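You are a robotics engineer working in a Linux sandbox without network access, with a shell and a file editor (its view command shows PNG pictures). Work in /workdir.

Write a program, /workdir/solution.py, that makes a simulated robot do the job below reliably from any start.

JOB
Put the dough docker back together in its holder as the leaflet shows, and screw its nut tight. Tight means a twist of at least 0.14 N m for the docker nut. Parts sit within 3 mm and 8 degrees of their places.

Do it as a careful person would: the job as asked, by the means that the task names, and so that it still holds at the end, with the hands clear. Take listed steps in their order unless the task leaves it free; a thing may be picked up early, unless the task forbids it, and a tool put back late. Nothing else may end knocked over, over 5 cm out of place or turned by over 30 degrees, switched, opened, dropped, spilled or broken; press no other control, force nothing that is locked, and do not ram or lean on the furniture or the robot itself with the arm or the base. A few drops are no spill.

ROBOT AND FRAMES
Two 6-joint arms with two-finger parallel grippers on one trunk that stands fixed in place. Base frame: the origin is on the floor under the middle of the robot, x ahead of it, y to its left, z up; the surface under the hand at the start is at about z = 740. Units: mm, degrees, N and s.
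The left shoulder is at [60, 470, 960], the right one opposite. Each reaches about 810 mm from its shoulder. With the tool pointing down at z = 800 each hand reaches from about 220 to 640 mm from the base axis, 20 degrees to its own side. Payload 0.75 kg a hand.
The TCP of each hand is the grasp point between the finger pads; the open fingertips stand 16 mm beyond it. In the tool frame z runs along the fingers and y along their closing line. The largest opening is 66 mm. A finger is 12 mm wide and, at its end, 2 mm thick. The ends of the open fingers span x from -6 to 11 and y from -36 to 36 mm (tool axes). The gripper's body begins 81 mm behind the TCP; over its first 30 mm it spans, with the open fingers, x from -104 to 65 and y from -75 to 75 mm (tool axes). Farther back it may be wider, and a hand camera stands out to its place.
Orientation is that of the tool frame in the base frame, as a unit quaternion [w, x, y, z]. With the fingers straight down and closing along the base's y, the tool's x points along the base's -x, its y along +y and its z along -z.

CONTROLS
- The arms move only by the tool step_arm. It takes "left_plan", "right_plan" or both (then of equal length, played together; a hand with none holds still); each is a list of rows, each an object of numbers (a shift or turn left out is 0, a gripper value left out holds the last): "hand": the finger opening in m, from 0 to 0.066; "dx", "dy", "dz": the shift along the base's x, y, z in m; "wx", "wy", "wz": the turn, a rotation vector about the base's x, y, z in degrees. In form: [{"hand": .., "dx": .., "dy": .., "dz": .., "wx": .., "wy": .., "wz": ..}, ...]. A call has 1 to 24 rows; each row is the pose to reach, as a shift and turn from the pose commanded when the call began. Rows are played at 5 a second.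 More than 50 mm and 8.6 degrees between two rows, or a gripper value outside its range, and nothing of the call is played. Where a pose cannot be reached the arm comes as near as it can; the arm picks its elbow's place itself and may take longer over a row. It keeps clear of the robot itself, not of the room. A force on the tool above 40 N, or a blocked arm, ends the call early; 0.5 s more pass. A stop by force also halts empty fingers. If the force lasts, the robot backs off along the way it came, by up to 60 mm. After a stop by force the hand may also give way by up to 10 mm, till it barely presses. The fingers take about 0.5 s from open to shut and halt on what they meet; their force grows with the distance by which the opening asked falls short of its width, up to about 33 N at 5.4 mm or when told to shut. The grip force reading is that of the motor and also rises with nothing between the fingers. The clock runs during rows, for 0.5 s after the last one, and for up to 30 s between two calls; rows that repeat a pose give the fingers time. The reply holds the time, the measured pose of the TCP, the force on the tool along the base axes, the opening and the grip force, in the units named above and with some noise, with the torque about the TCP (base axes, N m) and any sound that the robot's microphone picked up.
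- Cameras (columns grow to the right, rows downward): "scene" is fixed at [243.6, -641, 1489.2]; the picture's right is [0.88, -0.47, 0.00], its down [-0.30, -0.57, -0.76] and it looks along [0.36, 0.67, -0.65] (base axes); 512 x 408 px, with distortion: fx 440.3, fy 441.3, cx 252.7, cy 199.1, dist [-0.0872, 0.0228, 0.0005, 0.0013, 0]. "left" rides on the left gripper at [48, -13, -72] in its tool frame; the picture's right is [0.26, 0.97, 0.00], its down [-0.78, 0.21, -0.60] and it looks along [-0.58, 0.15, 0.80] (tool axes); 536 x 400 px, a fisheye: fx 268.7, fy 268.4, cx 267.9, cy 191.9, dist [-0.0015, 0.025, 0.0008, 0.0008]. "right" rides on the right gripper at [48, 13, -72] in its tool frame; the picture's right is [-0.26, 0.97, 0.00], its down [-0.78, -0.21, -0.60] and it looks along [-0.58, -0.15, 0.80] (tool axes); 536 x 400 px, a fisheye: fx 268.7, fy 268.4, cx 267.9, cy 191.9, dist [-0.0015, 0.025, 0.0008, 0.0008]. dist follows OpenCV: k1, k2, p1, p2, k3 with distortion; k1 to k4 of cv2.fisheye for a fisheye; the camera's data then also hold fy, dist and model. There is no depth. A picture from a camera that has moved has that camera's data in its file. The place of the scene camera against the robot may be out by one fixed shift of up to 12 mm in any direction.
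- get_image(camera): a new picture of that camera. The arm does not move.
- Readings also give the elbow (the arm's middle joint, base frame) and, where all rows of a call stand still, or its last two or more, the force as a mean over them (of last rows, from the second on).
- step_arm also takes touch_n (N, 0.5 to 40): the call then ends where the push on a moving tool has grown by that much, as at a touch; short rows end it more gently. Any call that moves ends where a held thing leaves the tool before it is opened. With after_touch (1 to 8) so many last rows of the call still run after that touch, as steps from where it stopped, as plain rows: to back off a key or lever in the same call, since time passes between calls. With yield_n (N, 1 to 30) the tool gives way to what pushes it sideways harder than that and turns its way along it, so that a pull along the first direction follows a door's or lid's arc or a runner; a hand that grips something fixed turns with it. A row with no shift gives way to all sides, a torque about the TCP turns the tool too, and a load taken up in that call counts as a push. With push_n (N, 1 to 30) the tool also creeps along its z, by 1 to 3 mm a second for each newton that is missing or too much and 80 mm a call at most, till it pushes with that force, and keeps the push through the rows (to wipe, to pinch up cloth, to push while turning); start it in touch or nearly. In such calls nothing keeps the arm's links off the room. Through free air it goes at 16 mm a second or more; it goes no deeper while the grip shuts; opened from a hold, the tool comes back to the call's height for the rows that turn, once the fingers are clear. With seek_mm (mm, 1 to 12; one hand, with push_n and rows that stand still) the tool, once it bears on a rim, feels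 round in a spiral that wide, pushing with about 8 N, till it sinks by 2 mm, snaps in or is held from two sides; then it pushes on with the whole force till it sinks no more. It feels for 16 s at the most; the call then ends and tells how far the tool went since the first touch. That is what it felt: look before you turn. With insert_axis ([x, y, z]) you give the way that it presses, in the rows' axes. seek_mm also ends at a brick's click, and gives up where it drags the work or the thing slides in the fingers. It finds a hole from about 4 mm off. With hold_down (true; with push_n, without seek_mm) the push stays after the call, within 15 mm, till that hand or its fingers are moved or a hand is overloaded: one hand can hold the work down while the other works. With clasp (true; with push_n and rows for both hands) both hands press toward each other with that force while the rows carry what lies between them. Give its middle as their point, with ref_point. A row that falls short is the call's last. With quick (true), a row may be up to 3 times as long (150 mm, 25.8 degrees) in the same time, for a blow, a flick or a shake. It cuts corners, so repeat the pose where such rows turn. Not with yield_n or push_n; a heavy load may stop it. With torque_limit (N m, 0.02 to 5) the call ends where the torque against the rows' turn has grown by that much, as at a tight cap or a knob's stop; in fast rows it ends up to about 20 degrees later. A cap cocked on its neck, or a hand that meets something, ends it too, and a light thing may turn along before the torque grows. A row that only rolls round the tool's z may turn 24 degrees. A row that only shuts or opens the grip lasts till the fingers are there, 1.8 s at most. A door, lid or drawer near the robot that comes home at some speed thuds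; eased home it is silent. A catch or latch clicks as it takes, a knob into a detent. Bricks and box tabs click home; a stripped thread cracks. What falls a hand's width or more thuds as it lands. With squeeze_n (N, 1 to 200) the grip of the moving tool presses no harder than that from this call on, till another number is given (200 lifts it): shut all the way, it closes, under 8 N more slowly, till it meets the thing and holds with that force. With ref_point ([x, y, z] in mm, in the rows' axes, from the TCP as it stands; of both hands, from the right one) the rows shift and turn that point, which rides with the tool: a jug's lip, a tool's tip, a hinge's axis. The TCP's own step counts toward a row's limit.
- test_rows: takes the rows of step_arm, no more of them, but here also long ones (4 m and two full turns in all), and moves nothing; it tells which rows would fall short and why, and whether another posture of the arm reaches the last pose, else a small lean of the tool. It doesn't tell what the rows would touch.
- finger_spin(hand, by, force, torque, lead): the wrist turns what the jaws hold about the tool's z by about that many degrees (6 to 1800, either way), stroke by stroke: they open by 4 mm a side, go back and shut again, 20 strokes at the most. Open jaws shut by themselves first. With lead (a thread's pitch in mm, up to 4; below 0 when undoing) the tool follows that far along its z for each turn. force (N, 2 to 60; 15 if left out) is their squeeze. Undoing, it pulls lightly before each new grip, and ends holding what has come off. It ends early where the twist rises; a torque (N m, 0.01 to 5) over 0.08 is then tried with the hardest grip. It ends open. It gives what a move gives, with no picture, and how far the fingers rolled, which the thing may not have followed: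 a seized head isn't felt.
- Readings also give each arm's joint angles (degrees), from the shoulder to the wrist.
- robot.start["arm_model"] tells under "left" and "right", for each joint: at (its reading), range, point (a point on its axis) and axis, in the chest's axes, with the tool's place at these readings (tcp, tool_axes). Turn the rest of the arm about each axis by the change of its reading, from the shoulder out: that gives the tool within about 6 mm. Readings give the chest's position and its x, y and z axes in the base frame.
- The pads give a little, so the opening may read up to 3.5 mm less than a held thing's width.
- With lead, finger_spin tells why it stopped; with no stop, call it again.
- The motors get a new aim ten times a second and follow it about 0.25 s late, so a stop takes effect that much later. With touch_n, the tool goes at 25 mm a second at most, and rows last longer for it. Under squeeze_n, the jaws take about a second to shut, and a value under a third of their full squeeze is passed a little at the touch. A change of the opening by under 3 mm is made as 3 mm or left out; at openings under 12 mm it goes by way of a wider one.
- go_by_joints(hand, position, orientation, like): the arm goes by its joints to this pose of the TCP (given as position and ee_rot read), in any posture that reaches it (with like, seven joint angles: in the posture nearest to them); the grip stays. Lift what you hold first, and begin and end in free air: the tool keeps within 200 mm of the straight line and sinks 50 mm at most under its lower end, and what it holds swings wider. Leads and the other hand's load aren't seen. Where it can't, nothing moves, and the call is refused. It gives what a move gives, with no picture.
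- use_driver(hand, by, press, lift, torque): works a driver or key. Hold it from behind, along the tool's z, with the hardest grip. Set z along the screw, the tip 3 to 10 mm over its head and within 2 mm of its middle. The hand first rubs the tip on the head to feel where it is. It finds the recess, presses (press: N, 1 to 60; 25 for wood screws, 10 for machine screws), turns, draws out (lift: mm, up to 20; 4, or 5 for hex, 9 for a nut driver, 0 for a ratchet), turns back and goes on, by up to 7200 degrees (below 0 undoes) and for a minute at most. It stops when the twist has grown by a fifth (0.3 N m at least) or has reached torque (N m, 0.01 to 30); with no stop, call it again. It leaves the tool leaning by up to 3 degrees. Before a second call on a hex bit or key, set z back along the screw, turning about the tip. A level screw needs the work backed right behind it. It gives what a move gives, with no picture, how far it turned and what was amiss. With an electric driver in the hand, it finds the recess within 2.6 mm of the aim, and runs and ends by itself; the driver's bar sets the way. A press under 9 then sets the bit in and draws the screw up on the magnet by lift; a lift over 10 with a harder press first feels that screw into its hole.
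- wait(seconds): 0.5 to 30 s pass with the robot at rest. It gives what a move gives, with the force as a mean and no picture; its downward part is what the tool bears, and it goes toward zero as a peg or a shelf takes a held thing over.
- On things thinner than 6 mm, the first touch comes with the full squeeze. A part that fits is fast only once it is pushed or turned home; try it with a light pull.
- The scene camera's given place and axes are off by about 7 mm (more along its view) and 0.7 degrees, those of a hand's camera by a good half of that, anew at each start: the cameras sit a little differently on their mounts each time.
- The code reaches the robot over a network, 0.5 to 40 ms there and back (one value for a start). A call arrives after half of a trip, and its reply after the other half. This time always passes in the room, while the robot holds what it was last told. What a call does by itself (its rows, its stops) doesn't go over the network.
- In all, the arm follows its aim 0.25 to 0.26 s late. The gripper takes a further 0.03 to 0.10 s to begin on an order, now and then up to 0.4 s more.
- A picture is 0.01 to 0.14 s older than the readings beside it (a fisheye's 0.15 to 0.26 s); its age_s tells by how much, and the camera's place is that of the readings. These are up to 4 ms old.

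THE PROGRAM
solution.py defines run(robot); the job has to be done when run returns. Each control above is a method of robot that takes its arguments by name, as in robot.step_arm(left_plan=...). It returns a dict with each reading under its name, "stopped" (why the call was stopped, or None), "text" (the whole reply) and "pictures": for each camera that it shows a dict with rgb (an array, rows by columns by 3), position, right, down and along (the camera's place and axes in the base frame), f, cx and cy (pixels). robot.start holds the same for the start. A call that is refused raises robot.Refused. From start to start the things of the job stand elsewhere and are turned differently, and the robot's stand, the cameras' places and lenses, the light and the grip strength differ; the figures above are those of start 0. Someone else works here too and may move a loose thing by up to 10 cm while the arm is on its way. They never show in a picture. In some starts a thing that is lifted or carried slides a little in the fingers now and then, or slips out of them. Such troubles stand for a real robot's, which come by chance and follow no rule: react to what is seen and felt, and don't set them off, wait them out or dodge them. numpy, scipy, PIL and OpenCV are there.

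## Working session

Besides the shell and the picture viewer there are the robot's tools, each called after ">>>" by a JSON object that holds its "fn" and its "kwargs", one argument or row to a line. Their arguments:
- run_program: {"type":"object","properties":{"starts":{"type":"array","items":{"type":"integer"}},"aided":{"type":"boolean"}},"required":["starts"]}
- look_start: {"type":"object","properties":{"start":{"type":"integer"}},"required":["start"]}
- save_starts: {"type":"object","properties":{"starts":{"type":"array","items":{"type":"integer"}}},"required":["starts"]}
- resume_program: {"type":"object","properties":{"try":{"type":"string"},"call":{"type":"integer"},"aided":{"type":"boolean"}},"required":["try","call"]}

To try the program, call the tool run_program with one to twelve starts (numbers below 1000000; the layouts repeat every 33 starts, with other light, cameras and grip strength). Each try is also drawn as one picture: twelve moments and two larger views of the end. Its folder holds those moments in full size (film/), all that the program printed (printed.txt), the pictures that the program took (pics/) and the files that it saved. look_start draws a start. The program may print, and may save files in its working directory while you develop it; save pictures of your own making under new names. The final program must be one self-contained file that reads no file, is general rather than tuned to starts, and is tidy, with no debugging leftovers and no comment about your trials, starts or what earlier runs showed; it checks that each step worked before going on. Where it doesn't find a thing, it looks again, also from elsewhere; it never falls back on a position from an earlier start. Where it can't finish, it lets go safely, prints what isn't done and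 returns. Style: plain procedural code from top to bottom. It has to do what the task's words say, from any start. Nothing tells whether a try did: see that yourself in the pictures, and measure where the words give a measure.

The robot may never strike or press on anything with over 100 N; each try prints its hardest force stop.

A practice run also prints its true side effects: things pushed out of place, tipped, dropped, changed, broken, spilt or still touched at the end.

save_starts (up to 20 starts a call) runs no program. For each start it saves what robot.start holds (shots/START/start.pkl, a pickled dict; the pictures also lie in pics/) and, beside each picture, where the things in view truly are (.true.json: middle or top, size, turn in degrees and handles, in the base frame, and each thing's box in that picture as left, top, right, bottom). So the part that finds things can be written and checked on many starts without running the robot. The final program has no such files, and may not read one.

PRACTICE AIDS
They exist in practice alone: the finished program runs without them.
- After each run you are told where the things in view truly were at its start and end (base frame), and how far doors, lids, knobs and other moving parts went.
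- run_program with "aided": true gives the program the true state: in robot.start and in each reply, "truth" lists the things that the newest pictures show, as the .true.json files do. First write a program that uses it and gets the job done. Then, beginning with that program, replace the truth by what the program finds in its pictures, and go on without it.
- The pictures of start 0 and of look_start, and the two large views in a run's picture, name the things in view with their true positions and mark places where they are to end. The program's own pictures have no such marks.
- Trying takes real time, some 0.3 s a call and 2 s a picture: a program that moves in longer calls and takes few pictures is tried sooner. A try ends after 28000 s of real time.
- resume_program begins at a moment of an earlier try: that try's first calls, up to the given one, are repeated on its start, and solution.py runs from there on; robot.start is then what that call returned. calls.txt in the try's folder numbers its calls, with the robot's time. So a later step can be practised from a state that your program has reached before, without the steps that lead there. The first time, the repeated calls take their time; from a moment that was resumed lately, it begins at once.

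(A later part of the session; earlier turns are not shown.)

```bash
cd /workdir; cat src/build.sh; wc -l src/*.py; cat src/p0.py
```

```text
cd /workdir/src; cat p0.py p1.py p2.py p3.py p4.py devtail.py > ../solution.py; python3 -c "import ast;ast.parse(open('../solution.py').read())"
   33 src/devtail.py
  203 src/p0.py
  214 src/p1.py
  215 src/p1_old.py
  126 src/p2.py
  236 src/p3.py
  181 src/p4.py
    3 src/saved.py
   17 src/x1.py
   58 src/x2.py
   28 src/x3.py
   43 src/x4.py
   17 src/x5.py
   11 src/xs.py
 1385 total
"""Reassemble the dough docker in its holder and screw its nut tight.

Only the left arm reaches over the axle, and only with a leaning tool. It works with its
camera above the fingertips. The right arm brings over the parts that lie too far for it.
Lengths are in mm, angles in degrees.
"""
import cv2
import numpy as np
from scipy import ndimage
from scipy.optimize import least_squares
from scipy.spatial.transform import Rotation

TABLE = 740.0
UP = np.array([0.0, 0.0, 1.0])
ORDER = ["wheel", "spacer"] * 4 + ["wheel", "collar", "nut"]
WIDTH = {"wheel": 57.0, "spacer": 22.0, "collar": 25.0, "nut": 28.0}
BODY = {"wheel": 15.2, "spacer": 10.8, "collar": 12.5, "nut": 14.0}     # radius without pins
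HEIGHT = {"wheel": 14.0, "spacer": 12.0, "collar": 9.0, "nut": 18.0}
BORE = {"wheel": 4.3, "spacer": 4.3, "collar": 4.3, "nut": 3.3}         # radius
FLANGE = TABLE + 42         # top of the flange that the first wheel lies on
AXLE_TIP = TABLE + 179
AXLE_ALONG = 79.0           # from the middle of the holder
HOLDER_BOXES = np.array([   # opposite corners, from the holder's middle on the table
    [(-132, -46, 0), (132, 46, 13)],        # plate
    [(0, -20, 0), (104, 20, 30)],           # socket
    [(-107, -24, 0), (-78, 24, 113)],       # post
    [(-128, -14, 89), (30, 14, 118)],       # handle
    [(19, -5, 0), (30, 5, 108)],            # rod
    [(74, -5, 0), (84, 5, 180)]])           # axle
JOINTS = [0, 1, 3, 4, 5, 6]
PLAY = np.array([0.1, 0.9, 0.3, 0.13, 0.15, 0.06])     # how far friction keeps a joint off its aim
OPEN = 66.0
SQUEEZE = 22.0              # N, to carry a part
TWIST = 0.22                # N m, well over the 0.14 that count as tight
STRETCH = 601.0             # farthest that the wrist goes from the shoulder
HOVER = 60.0                # height from which a part is looked at and to which it is lifted
TIPS = np.array([2.5, 0.0, 15.3])       # middle of the fingertips in the tool frame


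# ---------------------------------------------------------------- geometry of the arms

def turn(vector):
    return cv2.Rodrigues(np.radians(np.asarray(vector, float)))[0]


def turn_of(matrix):
    return Rotation.from_matrix(matrix).as_rotvec(degrees=True)


def apart(a, b):
    """Level distance between points."""
    return np.linalg.norm(np.asarray(a)[..., :2] - np.asarray(b)[..., :2], axis=-1)


def new_arm(start, side):
    model = start["arm_model"][side]
    chest, axes = np.array(start["chest position"]), np.array(start["chest axes"])
    hinges = np.array(model["axis"])[JOINTS] @ axes
    arm = {
        "side": side,
        "pivots": np.array(model["point"])[JOINTS] @ axes + chest,
        "hinges": hinges / np.linalg.norm(hinges, axis=1, keepdims=True),
        "zero": np.array(model["at"])[JOINTS],
        "range": np.array(model["range"])[JOINTS],
        "tcp": np.array(model["tcp"]) @ axes + chest,
        "axes": Rotation.from_matrix((np.array(model["tool_axes"]) @ axes).T).as_matrix(),
        "roll": 180.0 if side == "left" else 0.0,
        "offset": np.zeros(6),      # true joint angles less their readings
        "mount": np.zeros(6),       # shift of the camera on the hand, and its turn about the fingertips
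        "play": np.zeros(6),        # commanded joint angles less their readings
        "load": None,               # the part in the hand: kind, lean, and its top in the tool frame
    }
    note(arm, start)
    return arm


def forward(arm, joints):
    """Place and axes of the tool at these joint readings, and their Jacobian."""
    rot, shift, hinges, pivots = np.eye(3), np.zeros(3), [], []
    for hinge, pivot, angle in zip(arm["hinges"], arm["pivots"], joints + arm["offset"] - arm["zero"]):
        hinges.append(rot @ hinge)
        pivots.append(rot @ pivot + shift)
        step = turn(hinge * angle)
        shift = shift + rot @ (pivot - step @ pivot)
        rot = rot @ step
    point = rot @ arm["tcp"] + shift
    jacobian = np.vstack([np.radians(np.cross(hinges, point - np.array(pivots))).T, np.array(hinges).T])
    return point, rot @ arm["axes"], jacobian


def inverse(arm, point, axes, joints):
    """Joint readings for a pose, found from the given ones; None where there are none."""
    for _ in range(40):
        now, now_axes, jacobian = forward(arm, joints)
        error = np.r_[point - now, turn_of(axes @ now_axes.T)]
        if np.abs(error).max() < 0.01:
            return joints
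        step = np.linalg.solve(jacobian.T @ jacobian + 1e-4 * np.eye(6), jacobian.T @ error)
        joints = joints + step * min(1.0, 20.0 / np.abs(step).max())
    return None


def note(arm, reply):
    """Take an arm's readings from a reply."""
    side = arm["side"]
    joints = np.array(reply[side + "_joint angles"])[JOINTS]
    axes = Rotation.from_quat(np.roll(reply[side + "_ee_rot"], -1)).as_matrix()
    point, coarse, jacobian = forward(dict(arm, offset=0), joints)
    error = np.r_[reply[side + "_position"] - point, turn_of(axes @ coarse.T)]
    arm["joints"] = joints + np.linalg.solve(jacobian.T @ jacobian + 0.3 * np.eye(6), jacobian.T @ error)
    arm["gap"] = reply[side + "_finger_gap"]


def pose(arm):
    return forward(arm, arm["joints"])[:2]


def bearing(arm, point):
    """Direction of a point from the arm's shoulder."""
    x, y = point[:2] - arm["pivots"][0, :2]
    return np.degrees(np.arctan2(y, x))


def leaning(arm, heading, lean):
    """Tool axes with the fingers leaning from straight down toward a heading, closing level."""
    return turn(heading * UP) @ turn([0, -lean, 0]) @ turn(arm["roll"] * UP) @ np.diag([-1.0, 1.0, -1.0])


def route(arm, joints, point, axes, step):
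    """Joint readings along a sweep about the shoulder to a pose; None if it is out of reach."""
    shoulder = arm["pivots"][0]
    start, start_axes, _ = forward(arm, joints)
    first, last = bearing(arm, start), bearing(arm, point)
    near, far = turn(-first * UP) @ (start - shoulder), turn(-last * UP) @ (point - shoulder)
    local = turn(-first * UP) @ start_axes
    swing = turn_of(turn(-last * UP) @ axes @ local.T)
    count = int(max(np.linalg.norm(point - start) / step, (np.linalg.norm(swing) + abs(last - first)) / 5.5)) + 1
    path = []
    for share in np.arange(1, count + 1) / count:
        about = turn((first + share * (last - first)) * UP)
        joints = inverse(arm, shoulder + about @ (near + share * (far - near)),
                         about @ turn(share * swing) @ local, joints)
        if joints is None or np.any(joints < arm["range"][:, 0] + 2) or np.any(joints > arm["range"][:, 1] - 2):
            return None
        path.append(joints)
    return path


# ---------------------------------------------------------------- moving

def follow(robot, arm, path, gap=None, rest=2, pressing=False, **options):
    """Move through joint readings, leading each moving joint by its play. Returns the last reply."""
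    path = np.array(path)
    lead = PLAY * np.clip(np.diff(path, axis=0, prepend=[arm["joints"]]) / 0.12, -1, 1)
    aims = list(path + lead) + [path[-1] + lead[-1]] + [path[-1]] * (rest - 1)
    aim = arm["joints"] + arm["play"]
    for first in range(0, len(aims), 24):
        origin, origin_axes, _ = forward(dict(arm, offset=0), aim)
        rows = []
        for aim in aims[first:first + 24]:
            point, axes, _ = forward(dict(arm, offset=0), aim)
            values = np.r_[(point - origin) / 1000, turn_of(axes @ origin_axes.T)]
            rows.append(dict(zip(("dx", "dy", "dz", "wx", "wy", "wz"), values.tolist())))
            if gap is not None:
                rows[-1]["hand"] = float(gap) / 1000
        reply = robot.step_arm(**{arm["side"] + "_plan": rows}, **options)
        note(arm, reply)
        if reply["stopped"]:
            arm["play"] = np.zeros(6)
            return reply
    arm["play"] = (aim - arm["joints"]) * (1.0 if pressing else 0.5)
    return reply


def move(robot, arm, point, axes=None, step=24.0, **options):
    """Move the tool to a pose. Returns the reply, or None if the pose is out of reach."""
    path = route(arm, arm["joints"], np.asarray(point, float), pose(arm)[1] if axes is None else axes, step)
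    return path and follow(robot, arm, path, **options)


def settle(robot, arm, point, axes, within=0.8, tries=4):
    """Trim the tool's place without the shoulder, whose play is too large for fine work."""
    for _ in range(tries):
        now, now_axes, jacobian = forward(arm, arm["joints"])
        if apart(point, now) < within and abs(point[2] - now[2]) < 4:
            return
        if np.linalg.norm(point - now) > 9:
            move(robot, arm, point, axes, step=6)
            continue
        weight = np.array([1, 1, 0.15, 0.6, 0.6, 0.6])
        jacobian = jacobian * weight[:, None] * [1, 0, 1, 1, 1, 1]
        error = weight * np.r_[point - now, turn_of(axes @ now_axes.T)]
        step = np.linalg.solve(jacobian.T @ jacobian + 0.02 * np.eye(6), jacobian.T @ error)
        follow(robot, arm, [arm["joints"] + step * share for share in (0.5, 1.0)])


def set_gap(robot, arm, gap, **options):
    """Work the fingers while the arm's aim stays as it is."""
    reply = robot.step_arm(**{arm["side"] + "_plan": [{"hand": float(gap) / 1000}] * 3}, **options)
    note(arm, reply)
    return reply
```

```bash
cd /workdir; cat src/p1.py src/p2.py
```

```text
# ---------------------------------------------------------------- pictures

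def new_view(arm, picture):
    """A hand camera's picture, with its colours measured against the table's wood."""
    logs = np.log(cv2.GaussianBlur(picture["rgb"].astype(np.float32), (0, 0), 0.7) + 8)
    light = logs[..., 1]
    blue, green = logs[..., 2] - logs[..., 0], light - (logs[..., 0] + logs[..., 2]) / 2
    wood = (blue < -0.27) & (light > np.log(70)) & (light < logs[..., 0])
    if wood.sum() < 500:
        wood = light > np.median(light)
    point, axes, _ = forward(dict(arm, offset=0), arm["joints"])
    camera = Rotation.from_matrix(np.column_stack([picture[key] for key in ("right", "down", "along")]))
    view = {key: picture[key] for key in ("f", "fy", "cx", "cy", "dist")}
    view.update(side=arm["side"], joints=arm["joints"], gap=arm["gap"],
                seat=(picture["position"] - point) @ axes, seat_axes=axes.T @ camera.as_matrix(),
                blue=blue - np.median(blue[wood]), green=green - np.median(green[wood]),
                light=np.pad(light[1:-1, 1:-1] - np.median(light[wood]), 1, constant_values=-3))
    return posed(arm, view)


def posed(arm, view):
    """The view with its camera where the arm's calibration puts it."""
    point, axes, _ = forward(arm, view["joints"])
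    tipped = axes @ turn(arm["mount"][3:])
    return dict(view, tool=point, tool_axes=axes, axes=tipped @ view["seat_axes"],
                eye=point + axes @ TIPS + tipped @ (view["seat"] + arm["mount"][:3] - TIPS))


def look(robot, arm):
    return new_view(arm, robot.get_image(camera=arm["side"])["pictures"][arm["side"]])


def bend(view, angle):
    return 1 + sum(k * angle ** (2 * n + 2) for n, k in enumerate(view["dist"][:4]))


def project(view, points):
    x, y, z = np.moveaxis((points - view["eye"]) @ view["axes"], -1, 0)
    radius = np.hypot(x, y) + 1e-9
    angle = np.arctan2(radius, z)
    scale = angle * bend(view, angle) / radius
    return np.stack([view["f"] * x * scale + view["cx"], view["fy"] * y * scale + view["cy"]], -1)


def rays(view, pixels):
    x, y = (pixels[..., 0] - view["cx"]) / view["f"], (pixels[..., 1] - view["cy"]) / view["fy"]
    angle = radius = np.hypot(x, y) + 1e-9
    for _ in range(6):
        angle = radius / bend(view, angle)
    scale = np.sin(angle) / radius
    return np.stack([x * scale, y * scale, np.cos(angle)], -1) @ view["axes"].T


def on_level(view, pixels, level):
    way = rays(view, pixels)
    return view["eye"] + way * ((level - view["eye"][2]) / np.minimum(way[..., 2], -1e-3))[..., None]


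def sample(image, pixels):
    return ndimage.map_coordinates(image, [pixels[..., 1], pixels[..., 0]], order=1, mode="nearest")


def colours(view, points):
    """Lightness and tints at points in space."""
    pixels = project(view, points)
    return np.stack([sample(view[key], pixels) for key in ("light", "blue", "green")], -1)


def is_wood(view, points):
    light, blue, _ = np.moveaxis(colours(view, points), -1, 0)
    return (np.abs(blue) < 0.15) & (light > -0.8)


def circle(count):
    angles = np.arange(count) * 2 * np.pi / count
    return np.column_stack([np.cos(angles), np.sin(angles), np.zeros(count)])


def find_edges(view, points, along, outward, reach, contrast):
    """Search across an outline for the best contrast: found pixels, their normals and strengths."""
    pixels = project(view, points)
    tangent = project(view, points + 0.1 * along) - pixels
    normal = tangent[:, ::-1] * [1, -1] / np.linalg.norm(tangent, axis=1, keepdims=True)
    normal *= np.sign(((project(view, points + 0.1 * outward) - pixels) * normal).sum(1, keepdims=True))
    steps = np.arange(-reach, reach + 0.01, 0.25)
    line = pixels[:, None] + steps[:, None] * normal[:, None]
    score = contrast(line - 0.8 * normal[:, None], line + 0.8 * normal[:, None])
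    best = score.argmax(1)
    strength = np.clip(score.max(1), 0, None) * (best > 0) * (best < len(steps) - 1)
    return pixels + steps[best, None] * normal, normal, strength


def finger_outline(gap):
    """Points on the fingers' edges in the tool frame, with each edge's direction and outer side."""
    half = gap / 2 + 0.4
    edges = [((-2.5, half, 15.3), (-17.3, half + 3.7, -34.7), (-1, 0, 0), np.linspace(0.06, 0.9, 14)),
             ((-2.5, half, 15.3), (7.5, half, 15.3), (0, 0, 1), np.linspace(0.25, 0.75, 5)),
             ((7.5, half + 2.1, 15.3), (15.0, half + 11.8, -14.7), (0, 1, 0), np.linspace(0.1, 0.9, 10))]
    rows = []
    for mirror in ([1, 1, 1], [1, -1, 1]):
        for *ends, shares in edges:
            start, end, outward = np.array(ends) * mirror
            rows += [(start + s * (end - start), (end - start) / np.linalg.norm(end - start), outward) for s in shares]
    return np.moveaxis(np.array(rows), 1, 0)


def fit_mount(arm, views):
    """Find how far the camera sits from its given place on the hand, from where the fingers show."""
    def in_tool(view, shift):
        return dict(view, eye=view["seat"] + shift, axes=view["seat_axes"])

    for reach in (22, 12, 5, 3):
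        found = []
        for view in views:
            light = np.exp(view["light"])
            outline = finger_outline(view["gap"])
            found.append((view, outline[0], *find_edges(
                in_tool(view, arm["mount"][:3]), *outline, reach,
                lambda inner, outer: (sample(light, outer) - sample(light, inner)) * (sample(light, inner) < 0.6))))

        def misfit(shift):
            return np.concatenate([((project(in_tool(view, shift), points) - pixels) * normal).sum(1) * (strength > 0.2)
                                   for view, points, pixels, normal, strength in found] + [0.2 * shift])

        arm["mount"][:3] = least_squares(misfit, arm["mount"][:3], loss="cauchy", f_scale=max(1.0, reach / 6)).x


def edge_score(view, middles, outline, outward, band):
    """How well an outline, set at each of these middles, runs along a change of colour: 0 to 1."""
    inner, outer = (colours(view, middles[:, None] + outline + side * band * outward) for side in (-1, 1))
    change = np.linalg.norm((outer - inner) * [1, 1.5, 1.5], axis=-1)
    return (change / (change + 0.3)).mean(1)


def fit_part(view, kind, top, span=4.0, rise=0.0):
    """Find the middle of a part's top within span, and rise along the view, of a guess; and a score."""
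    top, ring, bore = np.array(top, float), circle(36), circle(12)
    to_eye = view["eye"] - top
    rim = ring * BODY[kind]
    if kind in ("spacer", "nut"):
        rim -= np.outer(ring @ to_eye > BODY[kind], HEIGHT[kind] * UP)
    outline, outward = np.vstack([rim, bore * BORE[kind]]), np.vstack([ring, bore])
    band = 0.9 * np.linalg.norm(to_eye) / view["f"]
    step, lift = max(0.6, band), 3.0
    for _ in range(3):
        level, up = (size * np.arange(-(limit // size), limit // size + 1) for limit, size in ((span, step), (rise, lift)))
        x, y, z = (grid.reshape(-1, 1) for grid in np.meshgrid(level, level, up))
        tops = top + x * [1, 0, 0] + y * [0, 1, 0] + z * to_eye / to_eye[2]
        score = edge_score(view, tops, outline, outward, max(band, 0.7 * step))
        top = tops[score.argmax()]
        span, step, rise, lift = step, step / 2.9, min(rise, lift), lift / 2.9
    return top, score.max()


def find_parts(view):
    """The parts that lie on the table in a view, as dicts with kind, top and range."""
    holder = ndimage.binary_dilation(ndimage.binary_opening(view["green"] > 0.2), iterations=3)
    count, labels, stats, _ = cv2.connectedComponentsWithStats(
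        (((view["blue"] > 0.2) & ~holder) | (view["light"] < -1.0)).astype(np.uint8))
    parts = []
    for label in range(1, count):
        if not 25 < stats[label, cv2.CC_STAT_AREA] < 30000:
            continue
        rows, columns = np.nonzero(labels == label)
        ways = rays(view, np.column_stack([columns, rows]))
        middle = ways.mean(0) / np.linalg.norm(ways.mean(0))
        distance = (TABLE + 8 - view["eye"][2]) / min(middle[2], -1e-3)
        across = np.cross(middle, UP + [1e-6, 0, 0])
        across /= np.linalg.norm(across)
        wide, tall = np.ptp(ways @ across) * distance, np.ptp(ways @ np.cross(across, middle)) * distance
        blue, light = (np.median(view[key][rows, columns]) for key in ("blue", "light"))
        kind = "spacer" if blue > 0.58 else "nut" if light < -0.42 else "wheel" if wide > 38 else "collar"
        if middle[2] > -0.45 or blue < 0.2 or not 0.7 < wide / WIDTH[kind] < 1.3 or tall > 1.4 * WIDTH[kind]:
            continue
        level = TABLE + HEIGHT[kind] * (1.0 if kind == "collar" else 0.55)
        guess = view["eye"] + middle * (level - view["eye"][2]) / middle[2]
        top, quality = fit_part(view, kind, [guess[0], guess[1], TABLE + HEIGHT[kind]])
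        if quality > 0.3 and is_wood(view, top + circle(24) * (WIDTH[kind] / 2 + 9)).mean() > 0.5:
            parts.append({"kind": kind, "top": top, "range": distance, "pixel": project(view, top)})
    return parts


def fit_offsets(arms, views):
    """Find the joints' offsets that make all views agree on where the parts lie. Returns the scatter."""
    views = [(view, parts) for view, parts in zip(views, map(find_parts, views)) if parts]
    owner = np.array([n for n, (_, parts) in enumerate(views) for _ in parts])
    kinds, ranges = (np.array([part[key] for _, parts in views for part in parts]) for key in ("kind", "range"))
    sides = np.array([views[n][0]["side"] for n in owner])

    def places(offsets):
        for arm, values in zip(arms.values(), offsets.reshape(2, 9)):
            arm["offset"], arm["mount"][3:] = values[:6], values[6:]
        return np.vstack([on_level(posed(arms[view["side"]], view), np.array([part["pixel"] for part in parts]),
                                   np.array([part["top"][2] for part in parts])) for view, parts in views])[:, :2]

    offsets = np.concatenate([np.r_[arm["offset"], arm["mount"][3:]] for arm in arms.values()])
    spread = np.tile([1, 0.5, 0.5, 3, 2, 3, 0.5, 0.5, 0.5], 2)
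    for gate, across_arms in ((40, False), (20, False), (25, True), (10, True), (6, True)):
        points = places(offsets)
        gaps = apart(points[:, None], points) + 1e3 * (kinds[:, None] != kinds)
        nearest = np.column_stack([gaps[:, owner == n].min(1) for n in range(len(views))])[:, owner] == gaps
        a, b = np.nonzero(nearest & nearest.T & (gaps < gate) & (owner[:, None] < owner)
                          & (across_arms | (sides[:, None] == sides)))
        weight = 300 / np.hypot(ranges[a], ranges[b])[:, None]

        def misfit(values):
            points = places(values)
            return np.r_[((points[a] - points[b]) * weight).ravel(), values / spread]

        offsets = least_squares(misfit, offsets, loss="soft_l1", f_scale=gate / 6, max_nfev=8).x
    points = places(offsets)
    return np.median(apart(points[a], points[b])) if len(a) > 20 else np.inf


# ---------------------------------------------------------------- the holder and its axle

def find_holder(views):
    """The holder's middle and axes (x from the handle toward the axle), or None."""
    x, y = np.mgrid[250:850:2.0, -500:500:2.0]
    plate = np.stack([x, y, np.full_like(x, TABLE + 10)], -1)
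    green, wood = np.zeros(x.shape, int), np.zeros(x.shape, int)
    for view in views:
        green += sample(view["green"], project(view, plate)) > 0.17
        wood += is_wood(view, plate)
    mask = cv2.morphologyEx(((green > 0) & (wood == 0)).astype(np.uint8), cv2.MORPH_OPEN, np.ones((5, 5)))
    count, labels, stats, _ = cv2.connectedComponentsWithStats(mask)
    if count < 2:
        return None
    cells = plate[labels == 1 + stats[1:, cv2.CC_STAT_AREA].argmax()]
    corners = cv2.boxPoints(cv2.minAreaRect(cells[:, :2].astype(np.float32))).astype(float)
    short, long = sorted((corners[1] - corners[0], corners[2] - corners[1]), key=np.linalg.norm)
    if not (75 < np.linalg.norm(short) < 110 and 240 < np.linalg.norm(long) < 285):
        return None
    middle, along = np.r_[corners.mean(0), TABLE], np.r_[long / np.linalg.norm(long), 0]

    def handle_light(way):
        handle = middle + np.outer(np.linspace(-70, -20, 9), way) + 104 * UP
        return sum(sample(view["light"], project(view, handle)).sum() for view in views)

    along = min((along, -along), key=handle_light)
    return {"middle": middle, "axes": np.column_stack([along, np.cross(UP, along), UP]),
            "axle": middle + AXLE_ALONG * along}


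def fit_flange(view, axle):
    """Fit the round flange at the axle's foot: its middle on the table and a quality of 0 to 1."""
    middle, ring, green = axle + (FLANGE - TABLE) * UP, circle(40), view["green"]
    for reach in (9, 5, 2, 1):
        scale = view["f"] / np.linalg.norm(view["eye"] - middle)
        pixels, _, weight = find_edges(view, middle + 10 * ring, np.cross(UP, ring), ring, max(2.0, reach * scale),
                                       lambda inner, outer: sample(green, outer) - sample(green, inner))
        edge = on_level(view, pixels, FLANGE)[weight > 0.06]
        if len(edge) < 12:
            return axle, 0.0
        fit = least_squares(lambda p: np.r_[apart(edge, p) - p[2], p[2] - 10], [*middle[:2], 10], loss="cauchy", f_scale=0.5)
        middle[:2] = fit.x[:2]
    return np.r_[middle[:2], TABLE], np.sum(np.abs(fit.fun[:-1]) < 0.8) / len(ring)


def find_tip(view, guess):
    """The axle's tip near a guess: a plain disc inside a chamfer. Returns it with its contrast."""
    tip, ring = np.r_[guess[:2], AXLE_TIP], circle(32)
    inside = np.vstack([circle(6) * 0.7, circle(12) * 1.4])
    for span, step in ((4.0, 0.25), (0.3, 0.06)):
        x, y = np.mgrid[-span:span + 0.01:step, -span:span + 0.01:step]
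        tips = (tip + np.stack([x, y, 0 * x], -1)).reshape(-1, 1, 3)
        score = -4 * np.linalg.norm(colours(view, tips + inside).std(1), axis=-1)
        for radius, below in ((2.1, 0.0), (3.0, 1.0)):
            inner, outer = (colours(view, tips - below * UP + ring * (radius + d)) for d in (-0.3, 0.3))
            score += np.minimum(np.linalg.norm(outer - inner, axis=-1), 0.3).mean(1)
        tip = tips[score.argmax(), 0]
    return tip, score.max()


# ---------------------------------------------------------------- planning grasps

def clearance(arm, point, axes, gap, holder, parts):
    """Least distance of the hand and its load, as spheres, from the table, the holder and these parts."""
    low = [(x, side * (gap / 2 + y), z, radius) for side in (-1, 1)
           for x, y, z, radius in ((2.5, 1, 10, 6), (2, 5, -10, 12), (2, 11, -42, 21))]
    if arm["load"]:
        kind, top = arm["load"]["kind"], arm["load"]["top"]
        low += [(*(top + (spot * (WIDTH[kind] / 2 - 7) - HEIGHT[kind] / 2 * UP) @ axes), 9) for spot in circle(8)]
    high = [(0, y, -90, 18) for y in (-62, -32, 0, 32, 62)]
    high += [(48, -13 if arm["side"] == "left" else 13, -76, 20), (-80, 0, -116, 29), (0, 0, -125, 38), (0, 0, -190, 42)]
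    spheres = np.array(low + high)
    centres = point + spheres[:, :3] @ axes.T
    local = (centres - holder["middle"]) @ holder["axes"]
    distances = [np.r_[np.full(len(low), np.inf), centres[len(low):, 2] - TABLE]]
    distances += [np.linalg.norm(local - np.clip(local, *box), axis=1) for box in HOLDER_BOXES]
    distances += [np.hypot(np.maximum(apart(centres, part["top"]) - WIDTH[part["kind"]] / 2, 0),
                           np.maximum(centres[:, 2] - part["top"][2], 0)) for part in parts]
    return (np.array(distances) - spheres[:, 3]).min()


def stretch(arm, point, axes):
    """Distance of the wrist from the shoulder."""
    return np.linalg.norm(point - 200 * axes[:, 2] - arm["pivots"][1])


def grip_point(arm, foot, axes):
    """Where the tool must be for the fingertips' lowest corners to stand beside a part's foot."""
    ahead = np.cross(axes[:, 1], UP) * (1 if arm["roll"] == 0 else -1)
    corner = TIPS + [5 if arm["roll"] == 0 else -5, 0, 0]
    return foot - axes @ corner - 2.0 * ahead


def opening(kind):
    return min(OPEN, WIDTH[kind] + 20)


def plan_grip(world, arm, part):
    """The best (score, heading, lean) to grip a part at; None if the arm has no way to."""
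    left, foot = arm["side"] == "left", np.r_[part["top"][:2], TABLE]
    others = [other for other in world["parts"] if other is not part and apart(other["top"], foot) < 220]
    toward, plans = bearing(arm, foot), []
    swings = np.arange(14, 65, 8) if left else np.arange(-70, 71, 10)
    if "pins" in part:      # each finger goes between two pins
        swings = 10 + (part["pins"] + 15 - toward - 10) % 30 + np.array([0, 30])
    for swing in swings:
        for lean in (26, 29, 32, 35) if left else (10, 18, 25, 30, 34, 38, 41):
            axes = leaning(arm, toward + swing, lean)
            points = grip_point(arm, foot, axes) + np.outer([0, 25, HOVER], UP)
            reach = max(stretch(arm, point, axes) for point in points)
            if reach > STRETCH:
                continue
            room = min(clearance(arm, point, axes, opening(part["kind"]), world["holder"], others) for point in points)
            if room > 2:
                score = min(room, 18) - 0.06 * abs(swing - 28 * left) - 0.2 * lean - 0.4 * max(reach - 580, 0)
                plans.append((score, toward + swing, lean))
    return max(plans, default=None)


def pin_heading(view, top):
    """Direction of one of a wheel's twelve pins."""
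    angles = np.arange(180) * 2 * np.pi / 180
    light = sum(sample(view["blue"], project(view, top - 7 * UP + circle(180) * radius)) for radius in (20, 22, 24))
    return np.degrees(np.angle(np.sum(light * np.exp(12j * angles)))) / 12
```

```bash
cd /workdir; cat src/p3.py src/p4.py src/devtail.py
```

```text
# ---------------------------------------------------------------- looking over the table

STATIONS = {    # place of the tool, heading and lean; each arm rests at its last station
    "right": [((380, -230, 1000), 30, 0), ((520, -250, 940), 10, 0), ((400, -160, 900), 65, 10),
              ((400, -330, 880), 20, 20), ((330, -380, 950), 15, 10)],
    "left": [((400, 170, 1020), 80, 0), ((440, -10, 990), -25, 28), ((550, 50, 980), -20, 28),
             ((610, 270, 950), 0, 28), ((420, 230, 880), -5, 28), ((440, 230, 950), -10, 28)]}


def survey(robot, world, shift):
    """Pictures from all stations, each moved by a shift."""
    views = []
    for side, stations in STATIONS.items():
        arm = world["arms"][side]
        for point, heading, lean in stations:
            if travel(robot, world, arm, np.add(point, shift), leaning(arm, heading, lean), gap=OPEN):
                views.append(look(robot, arm))
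    return views


def remember(world, view):
    """Update the list of loose parts: forget those where bare wood shows, and note those seen."""
    parts, holder = world["parts"], world["holder"]
    parts[:] = [part for part in parts if np.linalg.norm(part["top"] - view["eye"]) > 420
                or not is_wood(view, part["top"] + circle(12) * 0.7 * BODY[part["kind"]]).all()]
    for seen in find_parts(view):
        if np.all(np.abs((seen["top"] - holder["middle"]) @ holder["axes"])[:2] < HOLDER_BOXES[0, 1, :2]):
            continue
        known = next((part for part in parts if apart(part["top"], seen["top"]) < 20), None)
        if known is None:
            parts.append(seen)
        elif seen["range"] < max(1.1 * known["range"], 220):
            known.update(seen)


def missing(world, kinds):
    return [kind for kind in WIDTH if sum(part["kind"] == kind for part in world["parts"]) < kinds.count(kind)]


def get_bearings(robot, world):
    """Calibrate both arms on the table's things, and find the holder and the parts."""
    arms, views = world["arms"], []
    for shift in ((0, 0, 0), (-40, -45, 10), (-30, 55, 10)):
        views += survey(robot, world, shift)
        for side, arm in arms.items():
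            fit_mount(arm, [view for view in views if view["side"] == side])
        scatter = fit_offsets(arms, [posed(arms[view["side"]], view) for view in views])
        views = [posed(arms[view["side"]], view) for view in views]
        world["holder"], world["parts"] = find_holder(views) if scatter < 3 else None, []
        if world["holder"]:
            for view in views:
                remember(world, view)
            if not missing(world, ORDER):
                break
    return world["holder"] is not None


def search(robot, world, kind):
    """Look over the table again, from other places too, till a part of this kind is known."""
    for shift in ((0, 0, 0), (-40, -45, 10), (-30, 55, 10), (-120, 0, 20)):
        for side, stations in STATIONS.items():
            arm = world["arms"][side]
            for point, heading, lean in stations[1:]:
                if travel(robot, world, arm, np.add(point, shift), leaning(arm, heading, lean), gap=OPEN):
                    remember(world, look(robot, arm))
        if not missing(world, [kind]):
            return


def travel(robot, world, arm, point, axes, gap=None):
    """Go to a pose by the lowest way that keeps clear of things. Returns whether it got there."""
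    start, start_axes = pose(arm)
    point, shoulder = np.asarray(point, float), arm["pivots"][0]

    def raised(spot, level, radius):
        return np.r_[shoulder[:2] + (spot - shoulder)[:2] * min(1, radius / apart(spot, shoulder)), max(spot[2], level)]

    def room(joints):
        if world["holder"] is None:
            return np.inf
        return clearance(arm, *forward(arm, joints)[:2], max(arm["gap"], gap or 0), world["holder"], world["parts"])

    ways = [[]] + [[(raised(start, level, radius), start_axes), (raised(point, level, radius), axes)][keep]
                   for level in (830, 900, 985) for radius in (700, 600, 520)
                   for keep in (slice(0, 1), slice(1, 2), slice(0, 2))]
    best, best_margin = None, -np.inf
    for way in ways:
        path = [arm["joints"]]
        for goal in way + [(point, axes)]:
            leg = route(arm, path[-1], *goal, step=22)
            if leg is None:
                break
            path += leg
        else:
            rooms, steps = np.array([room(joints) for joints in path]), np.arange(len(path))
            wanted = np.minimum(24, np.minimum(rooms[0] + 4 * steps, rooms[-1] + 4 * steps[::-1]) - 3)
            if (rooms - wanted).min() > best_margin:
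                best, best_margin = path[1:], (rooms - wanted).min()
            if best_margin >= 0:
                break
    return best_margin > -12 and not follow(robot, arm, best, gap=gap)["stopped"]


def park(robot, world, arm):
    point, heading, lean = STATIONS[arm["side"]][-1]
    return apart(pose(arm)[0], point) < 30 or travel(robot, world, arm, point, leaning(arm, heading, lean))


# ---------------------------------------------------------------- picking up and setting down

def holding(arm):
    """Whether the fingers are still as far apart as their load is wide."""
    if arm["load"] and not -9 < arm["gap"] - WIDTH[arm["load"]["kind"]] < 2:
        arm["load"] = None
    return arm["load"] is not None


def let_go(robot, arm, kind):
    set_gap(robot, arm, opening(kind))
    arm["load"] = None


def lower(robot, arm, point, axes):
    """Come down to a pose close over the table without leaning on it. Returns whether it got there."""
    settle(robot, arm, point + (pose(arm)[0][2] - point[2]) * UP, axes, within=1.2)
    reply = move(robot, arm, point + 4 * UP, axes, step=4, touch_n=15)
    for _ in range(3):
        if reply is None or reply["stopped"] or pose(arm)[0][2] < point[2] + 1.3:
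            break
        reply = move(robot, arm, point, axes, step=2, touch_n=15)
    if reply and reply[arm["side"] + "_wrist_force"][2] > 10:
        move(robot, arm, pose(arm)[0] + 1.0 * UP, axes)
    return pose(arm)[0][2] < point[2] + 3.5


def refit_load(view, arm):
    """Measure again where the held part sits in the fingers."""
    load = arm["load"]
    guess = view["tool"] + view["tool_axes"] @ load["top"]
    top, _ = fit_part(view, load["kind"], guess, span=7, rise=12)
    if abs(top[2] - guess[2]) < 5:      # apparent size tells the height only roughly
        top, _ = fit_part(view, load["kind"], guess, span=7)
    load["top"] = (top - view["tool"]) @ view["tool_axes"]


def pick(robot, world, arm, part):
    """Take a part off the table. Returns whether the hand holds it."""
    kind = part["kind"]
    for height in (HOVER + 15, HOVER, 24):
        plan = plan_grip(world, arm, part)
        if plan is None:
            return False
        aimed, axes = np.r_[part["top"][:2], TABLE], leaning(arm, *plan[1:])
        point = grip_point(arm, aimed, axes)
        if height == HOVER + 15:
            arrived = travel(robot, world, arm, point + HOVER * UP, axes, gap=opening(kind))
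        elif height == HOVER:
            if np.linalg.norm(turn_of(axes @ pose(arm)[1].T)) > 6:
                move(robot, arm, point + 50 * UP, axes)
            continue
        else:
            arrived = move(robot, arm, point + height * UP, axes, step=9)
        view = look(robot, arm)
        remember(world, view)
        part["top"], quality = fit_part(view, kind, part["top"], span=6)
        if not arrived or not any(part is other for other in world["parts"]) or apart(part["top"], aimed) > 12:
            return False
        if kind == "wheel" and height > HOVER:
            part["pins"] = pin_heading(view, part["top"])
    point = grip_point(arm, np.r_[part["top"][:2], TABLE], axes) + 1.5 * UP
    if lower(robot, arm, point, axes):
        set_gap(robot, arm, 0, squeeze_n=SQUEEZE)
        arm["load"] = {"kind": kind, "lean": plan[2], "top": (part["top"] - pose(arm)[0]) @ pose(arm)[1]}
    if holding(arm):
        world["parts"][:] = [other for other in world["parts"] if other is not part]
    else:
        let_go(robot, arm, kind)
    move(robot, arm, point + 45 * UP, axes, step=12)
    if holding(arm):
        refit_load(look(robot, arm), arm)
    return holding(arm)


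def free_spot(world):
    """A clear place on the table that both arms reach well."""
    x, y = np.mgrid[330:471:10.0, -50:131:10.0]
    spots = np.column_stack([x.ravel(), y.ravel(), np.full(x.size, TABLE)])
    local = (spots - world["holder"]["middle"]) @ world["holder"]["axes"]
    rooms = [apart(local, np.clip(local, *HOLDER_BOXES[0])) - 30]
    rooms += [apart(spots, part["top"]) - WIDTH[part["kind"]] / 2 for part in world["parts"]]
    return spots[np.argmax(np.minimum(np.min(rooms, axis=0), 65) - 0.08 * apart(spots, [420, 20]))]


def set_down(robot, world, arm):
    """Put the held part on a free spot and note where it lies."""
    kind, lean = arm["load"]["kind"], arm["load"]["lean"]
    part = {"kind": kind, "top": free_spot(world) + HEIGHT[kind] * UP, "range": np.inf}
    axes = leaning(arm, bearing(arm, part["top"]) + 25 * (arm["side"] == "left"), lean)
    point = part["top"] - axes @ arm["load"]["top"]
    if travel(robot, world, arm, point + 40 * UP, axes) and holding(arm):
        move(robot, arm, point + 20 * UP, axes, step=8)
        lower(robot, arm, point - 0.5 * UP, axes)
        world["parts"].append(part)
    let_go(robot, arm, kind)
    move(robot, arm, pose(arm)[0] + HOVER * UP, step=12)
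    remember(world, look(robot, arm))


def fetch(robot, world, kind):
    """Get a part of this kind into the left hand, by way of the right one where it lies too far."""
    left, right = world["arms"]["left"], world["arms"]["right"]
    for _ in range(8):
        if missing(world, [kind]):
            search(robot, world, kind)
        choices = []
        for part in (part for part in world["parts"] if part["kind"] == kind):
            for arm, bonus in ((left, 8), (right, 0)):
                plan = plan_grip(world, arm, part)
                if plan:
                    choices.append((plan[0] + bonus - 6 * part.get("misses", 0), arm, part))
        if not choices:
            return False
        _, arm, part = max(choices, key=lambda choice: choice[0])
        park(robot, world, right if arm is left else left)
        if not pick(robot, world, arm, part):
            part["misses"] = part.get("misses", 0) + 1
            part.pop("pins", None)
            move(robot, arm, np.r_[pose(arm)[0][:2], max(pose(arm)[0][2], TABLE + 80)], gap=OPEN)
            remember(world, look(robot, arm))
        elif arm is left:
            return True
        else:
            set_down(robot, world, right)
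    return False


# ---------------------------------------------------------------- at the axle

def over_axle(world, lean):
    """Tool axes for the work at the axle; they leave a held wheel's pins square with the frame."""
    arm, holder = world["arms"]["left"], world["holder"]
    square = np.degrees(np.arctan2(holder["axes"][1, 0], holder["axes"][0, 0])) + 15
    toward = bearing(arm, holder["axle"]) + 8
    return leaning(arm, toward + (square - toward) % 30, lean)


def note_tip(world, view):
    tip, contrast = find_tip(view, world["tip"])
    if contrast > 0.15 and apart(tip, world["holder"]["axle"]) < 5:
        world["tip"] = tip


def find_axle(robot, world):
    """Measure the axle's foot and tip from the posture in which parts go on it."""
    arm, holder = world["arms"]["left"], world["holder"]
    axes = over_axle(world, 26)
    for aside in ((-25, -20), (-30, 20), (-45, 0)):
        if travel(robot, world, arm, holder["axle"] + [*aside, AXLE_TIP - TABLE + 50], axes, gap=OPEN):
            axle, quality = fit_flange(look(robot, arm), holder["axle"])
            if quality > 0.5:
                holder["axle"], world["tip"] = axle, np.r_[axle[:2], AXLE_TIP]
                for height in (30, -35):
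                    move(robot, arm, grip_point(arm, world["tip"] + height * UP, axes), axes, step=10)
                note_tip(world, look(robot, arm))
                move(robot, arm, grip_point(arm, world["tip"] + 35 * UP, axes), axes, step=12)
                return True
    return False


def carry_point(arm, foot, axes):
    """Where the tool must be for the held part's underside to be at foot."""
    return foot + HEIGHT[arm["load"]["kind"]] * UP - axes @ arm["load"]["top"]


def load_level(arm):
    point, axes = pose(arm)
    return (point + axes @ arm["load"]["top"])[2] - HEIGHT[arm["load"]["kind"]]


def line_up(robot, world, axes, aside):
    """Hold the part just over the axle's tip, or aside of it. Returns whether it is still held."""
    arm = world["arms"]["left"]
    move(robot, arm, carry_point(arm, world["tip"] + aside + 11 * UP, axes), axes, step=5)
    if holding(arm):
        refit_load(look(robot, arm), arm)
        settle(robot, arm, carry_point(arm, world["tip"] + aside + 7 * UP, axes), axes, within=0.7, tries=5)
    return holding(arm)


def sink(robot, world, axes, aside, level, step):
    """Lower the held part along the axle toward a level; returns the level that it came to."""
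    arm = world["arms"]["left"]
    foot = np.r_[(world["tip"] + aside)[:2], level]
    move(robot, arm, carry_point(arm, foot, axes), axes, step=step, pressing=True, touch_n=18)
    return load_level(arm)


def on_top(view, world, kind, level):
    """Whether the uppermost part on the axle is of this kind."""
    top = np.r_[world["holder"]["axle"][:2], level + HEIGHT[kind]]
    away = circle(24)[circle(24) @ (view["eye"] - top) <= 0]
    light, blue, green = np.median(colours(view, top + away * (12.5 if level < FLANGE + 1 else 8.5)), axis=0)
    DBG.setdefault('top', []).append((kind, light, blue, green, fit_part(view, kind, top, 3, 12), top, len(LOG) - 1))
    if kind == "collar":
        return True
    return blue > 0.7 if kind == "spacer" else blue < 0.7 and green < 0.15


def stack(robot, world, level):
    """Slide the held part down the axle to rest at this level. Returns whether it lies there."""
    arm = world["arms"]["left"]
    kind, axes = arm["load"]["kind"], over_axle(world, arm["load"]["lean"])
    clear = grip_point(arm, world["tip"] + 35 * UP, axes)
    if not travel(robot, world, arm, carry_point(arm, world["tip"] + 28 * UP, axes), axes):
        return False
    for aside in np.vstack([np.zeros((2, 3)), 2.5 * circle(4)]):
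        if not holding(arm) or not line_up(robot, world, axes, aside):
            let_go(robot, arm, kind)
            break
        if sink(robot, world, axes, aside, max(level + 1, AXLE_TIP - 22), 3.5) < AXLE_TIP - 13:
            sink(robot, world, axes, aside, max(level + 1, AXLE_TIP - 45), 4.5)
            let_go(robot, arm, kind)
            note_tip(world, look(robot, arm))
            break
    move(robot, arm, clear, axes, step=10)
    return not holding(arm) and on_top(look(robot, arm), world, kind, level)


def stroke(robot, arm, centre, degrees, step, **options):
    """Turn the hand about the upright through a point, counterclockwise from above for degrees over 0."""
    (point, axes), path = pose(arm), [arm["joints"]]
    for angle in np.linspace(0, degrees, int(abs(degrees) / step) + 2)[1:]:
        about = turn(angle * UP)
        joints = inverse(arm, centre + about @ np.r_[(point - centre)[:2], 0], about @ axes, path[-1])
        path.append(path[-1] if joints is None else joints)
    return follow(robot, arm, path[1:], **options)


def start_nut(robot, world):
    """Set the held nut on the thread and give it a first turn. Returns whether it sits there."""
    arm = world["arms"]["left"]
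    axes = leaning(arm, bearing(arm, world["tip"]) + 30, arm["load"]["lean"])
    if not travel(robot, world, arm, carry_point(arm, world["tip"] + 28 * UP, axes), axes):
        return False
    levels = []     # the first touch is beside the bore, to feel how high the tip is
    for aside in np.vstack([6.5 * axes[:, 1], np.zeros((2, 3)), 1.6 * circle(6)]):
        if not holding(arm) or not line_up(robot, world, axes, aside):
            break
        levels.append(sink(robot, world, axes, aside, AXLE_TIP - 10, 2.5))
        DBG['nutlevels'] = levels
        if holding(arm) and levels[-1] < levels[0] - 1.8:
            centre = np.r_[world["tip"][:2], pose(arm)[0][2] - 4]
            stroke(robot, arm, centre, -20, 4, pressing=True)
            let_go(robot, arm, "nut")
            return True
    move(robot, arm, grip_point(arm, world["tip"] + 35 * UP, axes), axes, step=10)
    return False


def tighten(robot, world):
    """Screw the nut down stroke by stroke till it resists with the twist asked for."""
    arm, lean, sweep = world["arms"]["left"], 44, 48
    top = world["tip"] + 15 * UP
    axes = leaning(arm, bearing(arm, top) + 8 + sweep, lean)
    heights, stops = [], 0
    for count in range(110):
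        move(robot, arm, top - 4 * UP, axes, step=12)
        settle(robot, arm, top - 4 * UP, axes, within=2.0)
        if count % 4 == 0 or stops:
            seen, quality = fit_part(look(robot, arm), "nut", top, span=6, rise=6)
            if quality < 0.4:
                return False
            heights.append(seen[2])
            top[2] = seen[2]
        set_gap(robot, arm, 0, squeeze_n=200)
        if not -6 < arm["gap"] - WIDTH["nut"] < 2:
            return False
        reply = stroke(robot, arm, top - 7 * UP, -sweep, 2 if stops else 5, pressing=True, torque_limit=TWIST)
        DBG.setdefault('strokes', []).append((count, heights[-1], reply['stopped'], reply['left_wrist_force'], reply['left_wrist_torque'], pose(arm)[0] - top, tr(LOG[-1][2], 'nut', top)))
        set_gap(robot, arm, opening("nut"))
        stops = stops + 1 if "torque" in (reply["stopped"] or "") else 0
        if stops >= 3:
            return heights[0] - np.median(heights[-3:]) > 3.5
    return False


def assemble(robot, world):
    """Do the steps in order. Returns what is left undone, or None."""
    if not get_bearings(robot, world) or not find_axle(robot, world):
        return "all of it: the holder and its axle were not found"
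    arm, level = world["arms"]["left"], FLANGE
    for number, kind in enumerate(ORDER):
        for _ in range(5):
            if not fetch(robot, world, kind):
                return "no %s could be picked up; not fitted: %s" % (kind, ", ".join(ORDER[number:]))
            if start_nut(robot, world) if kind == "nut" else stack(robot, world, level):
                break
            if holding(arm):
                set_down(robot, world, arm)
        else:
            return "the %s would not go on the axle; not fitted: %s" % (kind, ", ".join(ORDER[number:]))
        level += HEIGHT[kind]
    tight = tighten(robot, world)
    move(robot, arm, pose(arm)[0] + 45 * UP - 20 * pose(arm)[1][:, 2], gap=OPEN, step=10)
    return None if tight else "the nut is not tight"


def run(robot):
    arms = {side: new_arm(robot.start, side) for side in ("left", "right")}
    world = {"arms": arms, "holder": None, "parts": [], "tip": None}
    DBG.update(arms=arms, world=world)
    undone = assemble(robot, world)
    for arm in arms.values():
        if holding(arm):
            set_down(robot, world, arm)
        park(robot, world, arm)
    print("Not done: " + undone if undone else "The docker is assembled and its nut is tight.")


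# ---- development recorder
_run = run
LOG = []
class _Rec:
    def __init__(s, robot): s.r = robot; s.start = robot.start; s.Refused = robot.Refused
    def __getattr__(s, name):
        f = getattr(s.r, name)
        def g(**kw):
            import sys
            fr = sys._getframe(1); names = []
            while fr and fr.f_code.co_name != 'run': names.append(fr.f_code.co_name); fr = fr.f_back
            r = f(**kw); LOG.append((name, kw, r, '<'.join(names), {})); return r
        return g
DBG = {}
def tr(r, kind, near):
    c = [t for t in r.get('truth', []) if kind in t['name']]
    if not c: return None
    t = min(c, key=lambda t: apart(t['centre'], near)); return t['centre'], t['tilt'], t['yaw']
_look = look
def look(robot, arm):
    v = _look(robot, arm)
    if LOG: LOG[-1][4]['arm'] = {k: (x.copy() if hasattr(x, 'copy') else x) for k, x in arm.items()}
    return v
_follow = follow
def follow(robot, arm, path, **kw):
    before = arm['joints'].copy(); r = _follow(robot, arm, path, **kw)
    LOG[-1][4]['follow'] = (arm['side'], before, np.array(path), arm['joints'].copy(), kw, forward(arm, path[-1])[0], pose(arm)[0]); return r
def run(robot):
    import pickle
    try: _run(_Rec(robot))
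    finally: pickle.dump((robot.start, LOG, DBG), open('rec.pkl', 'wb'))
```

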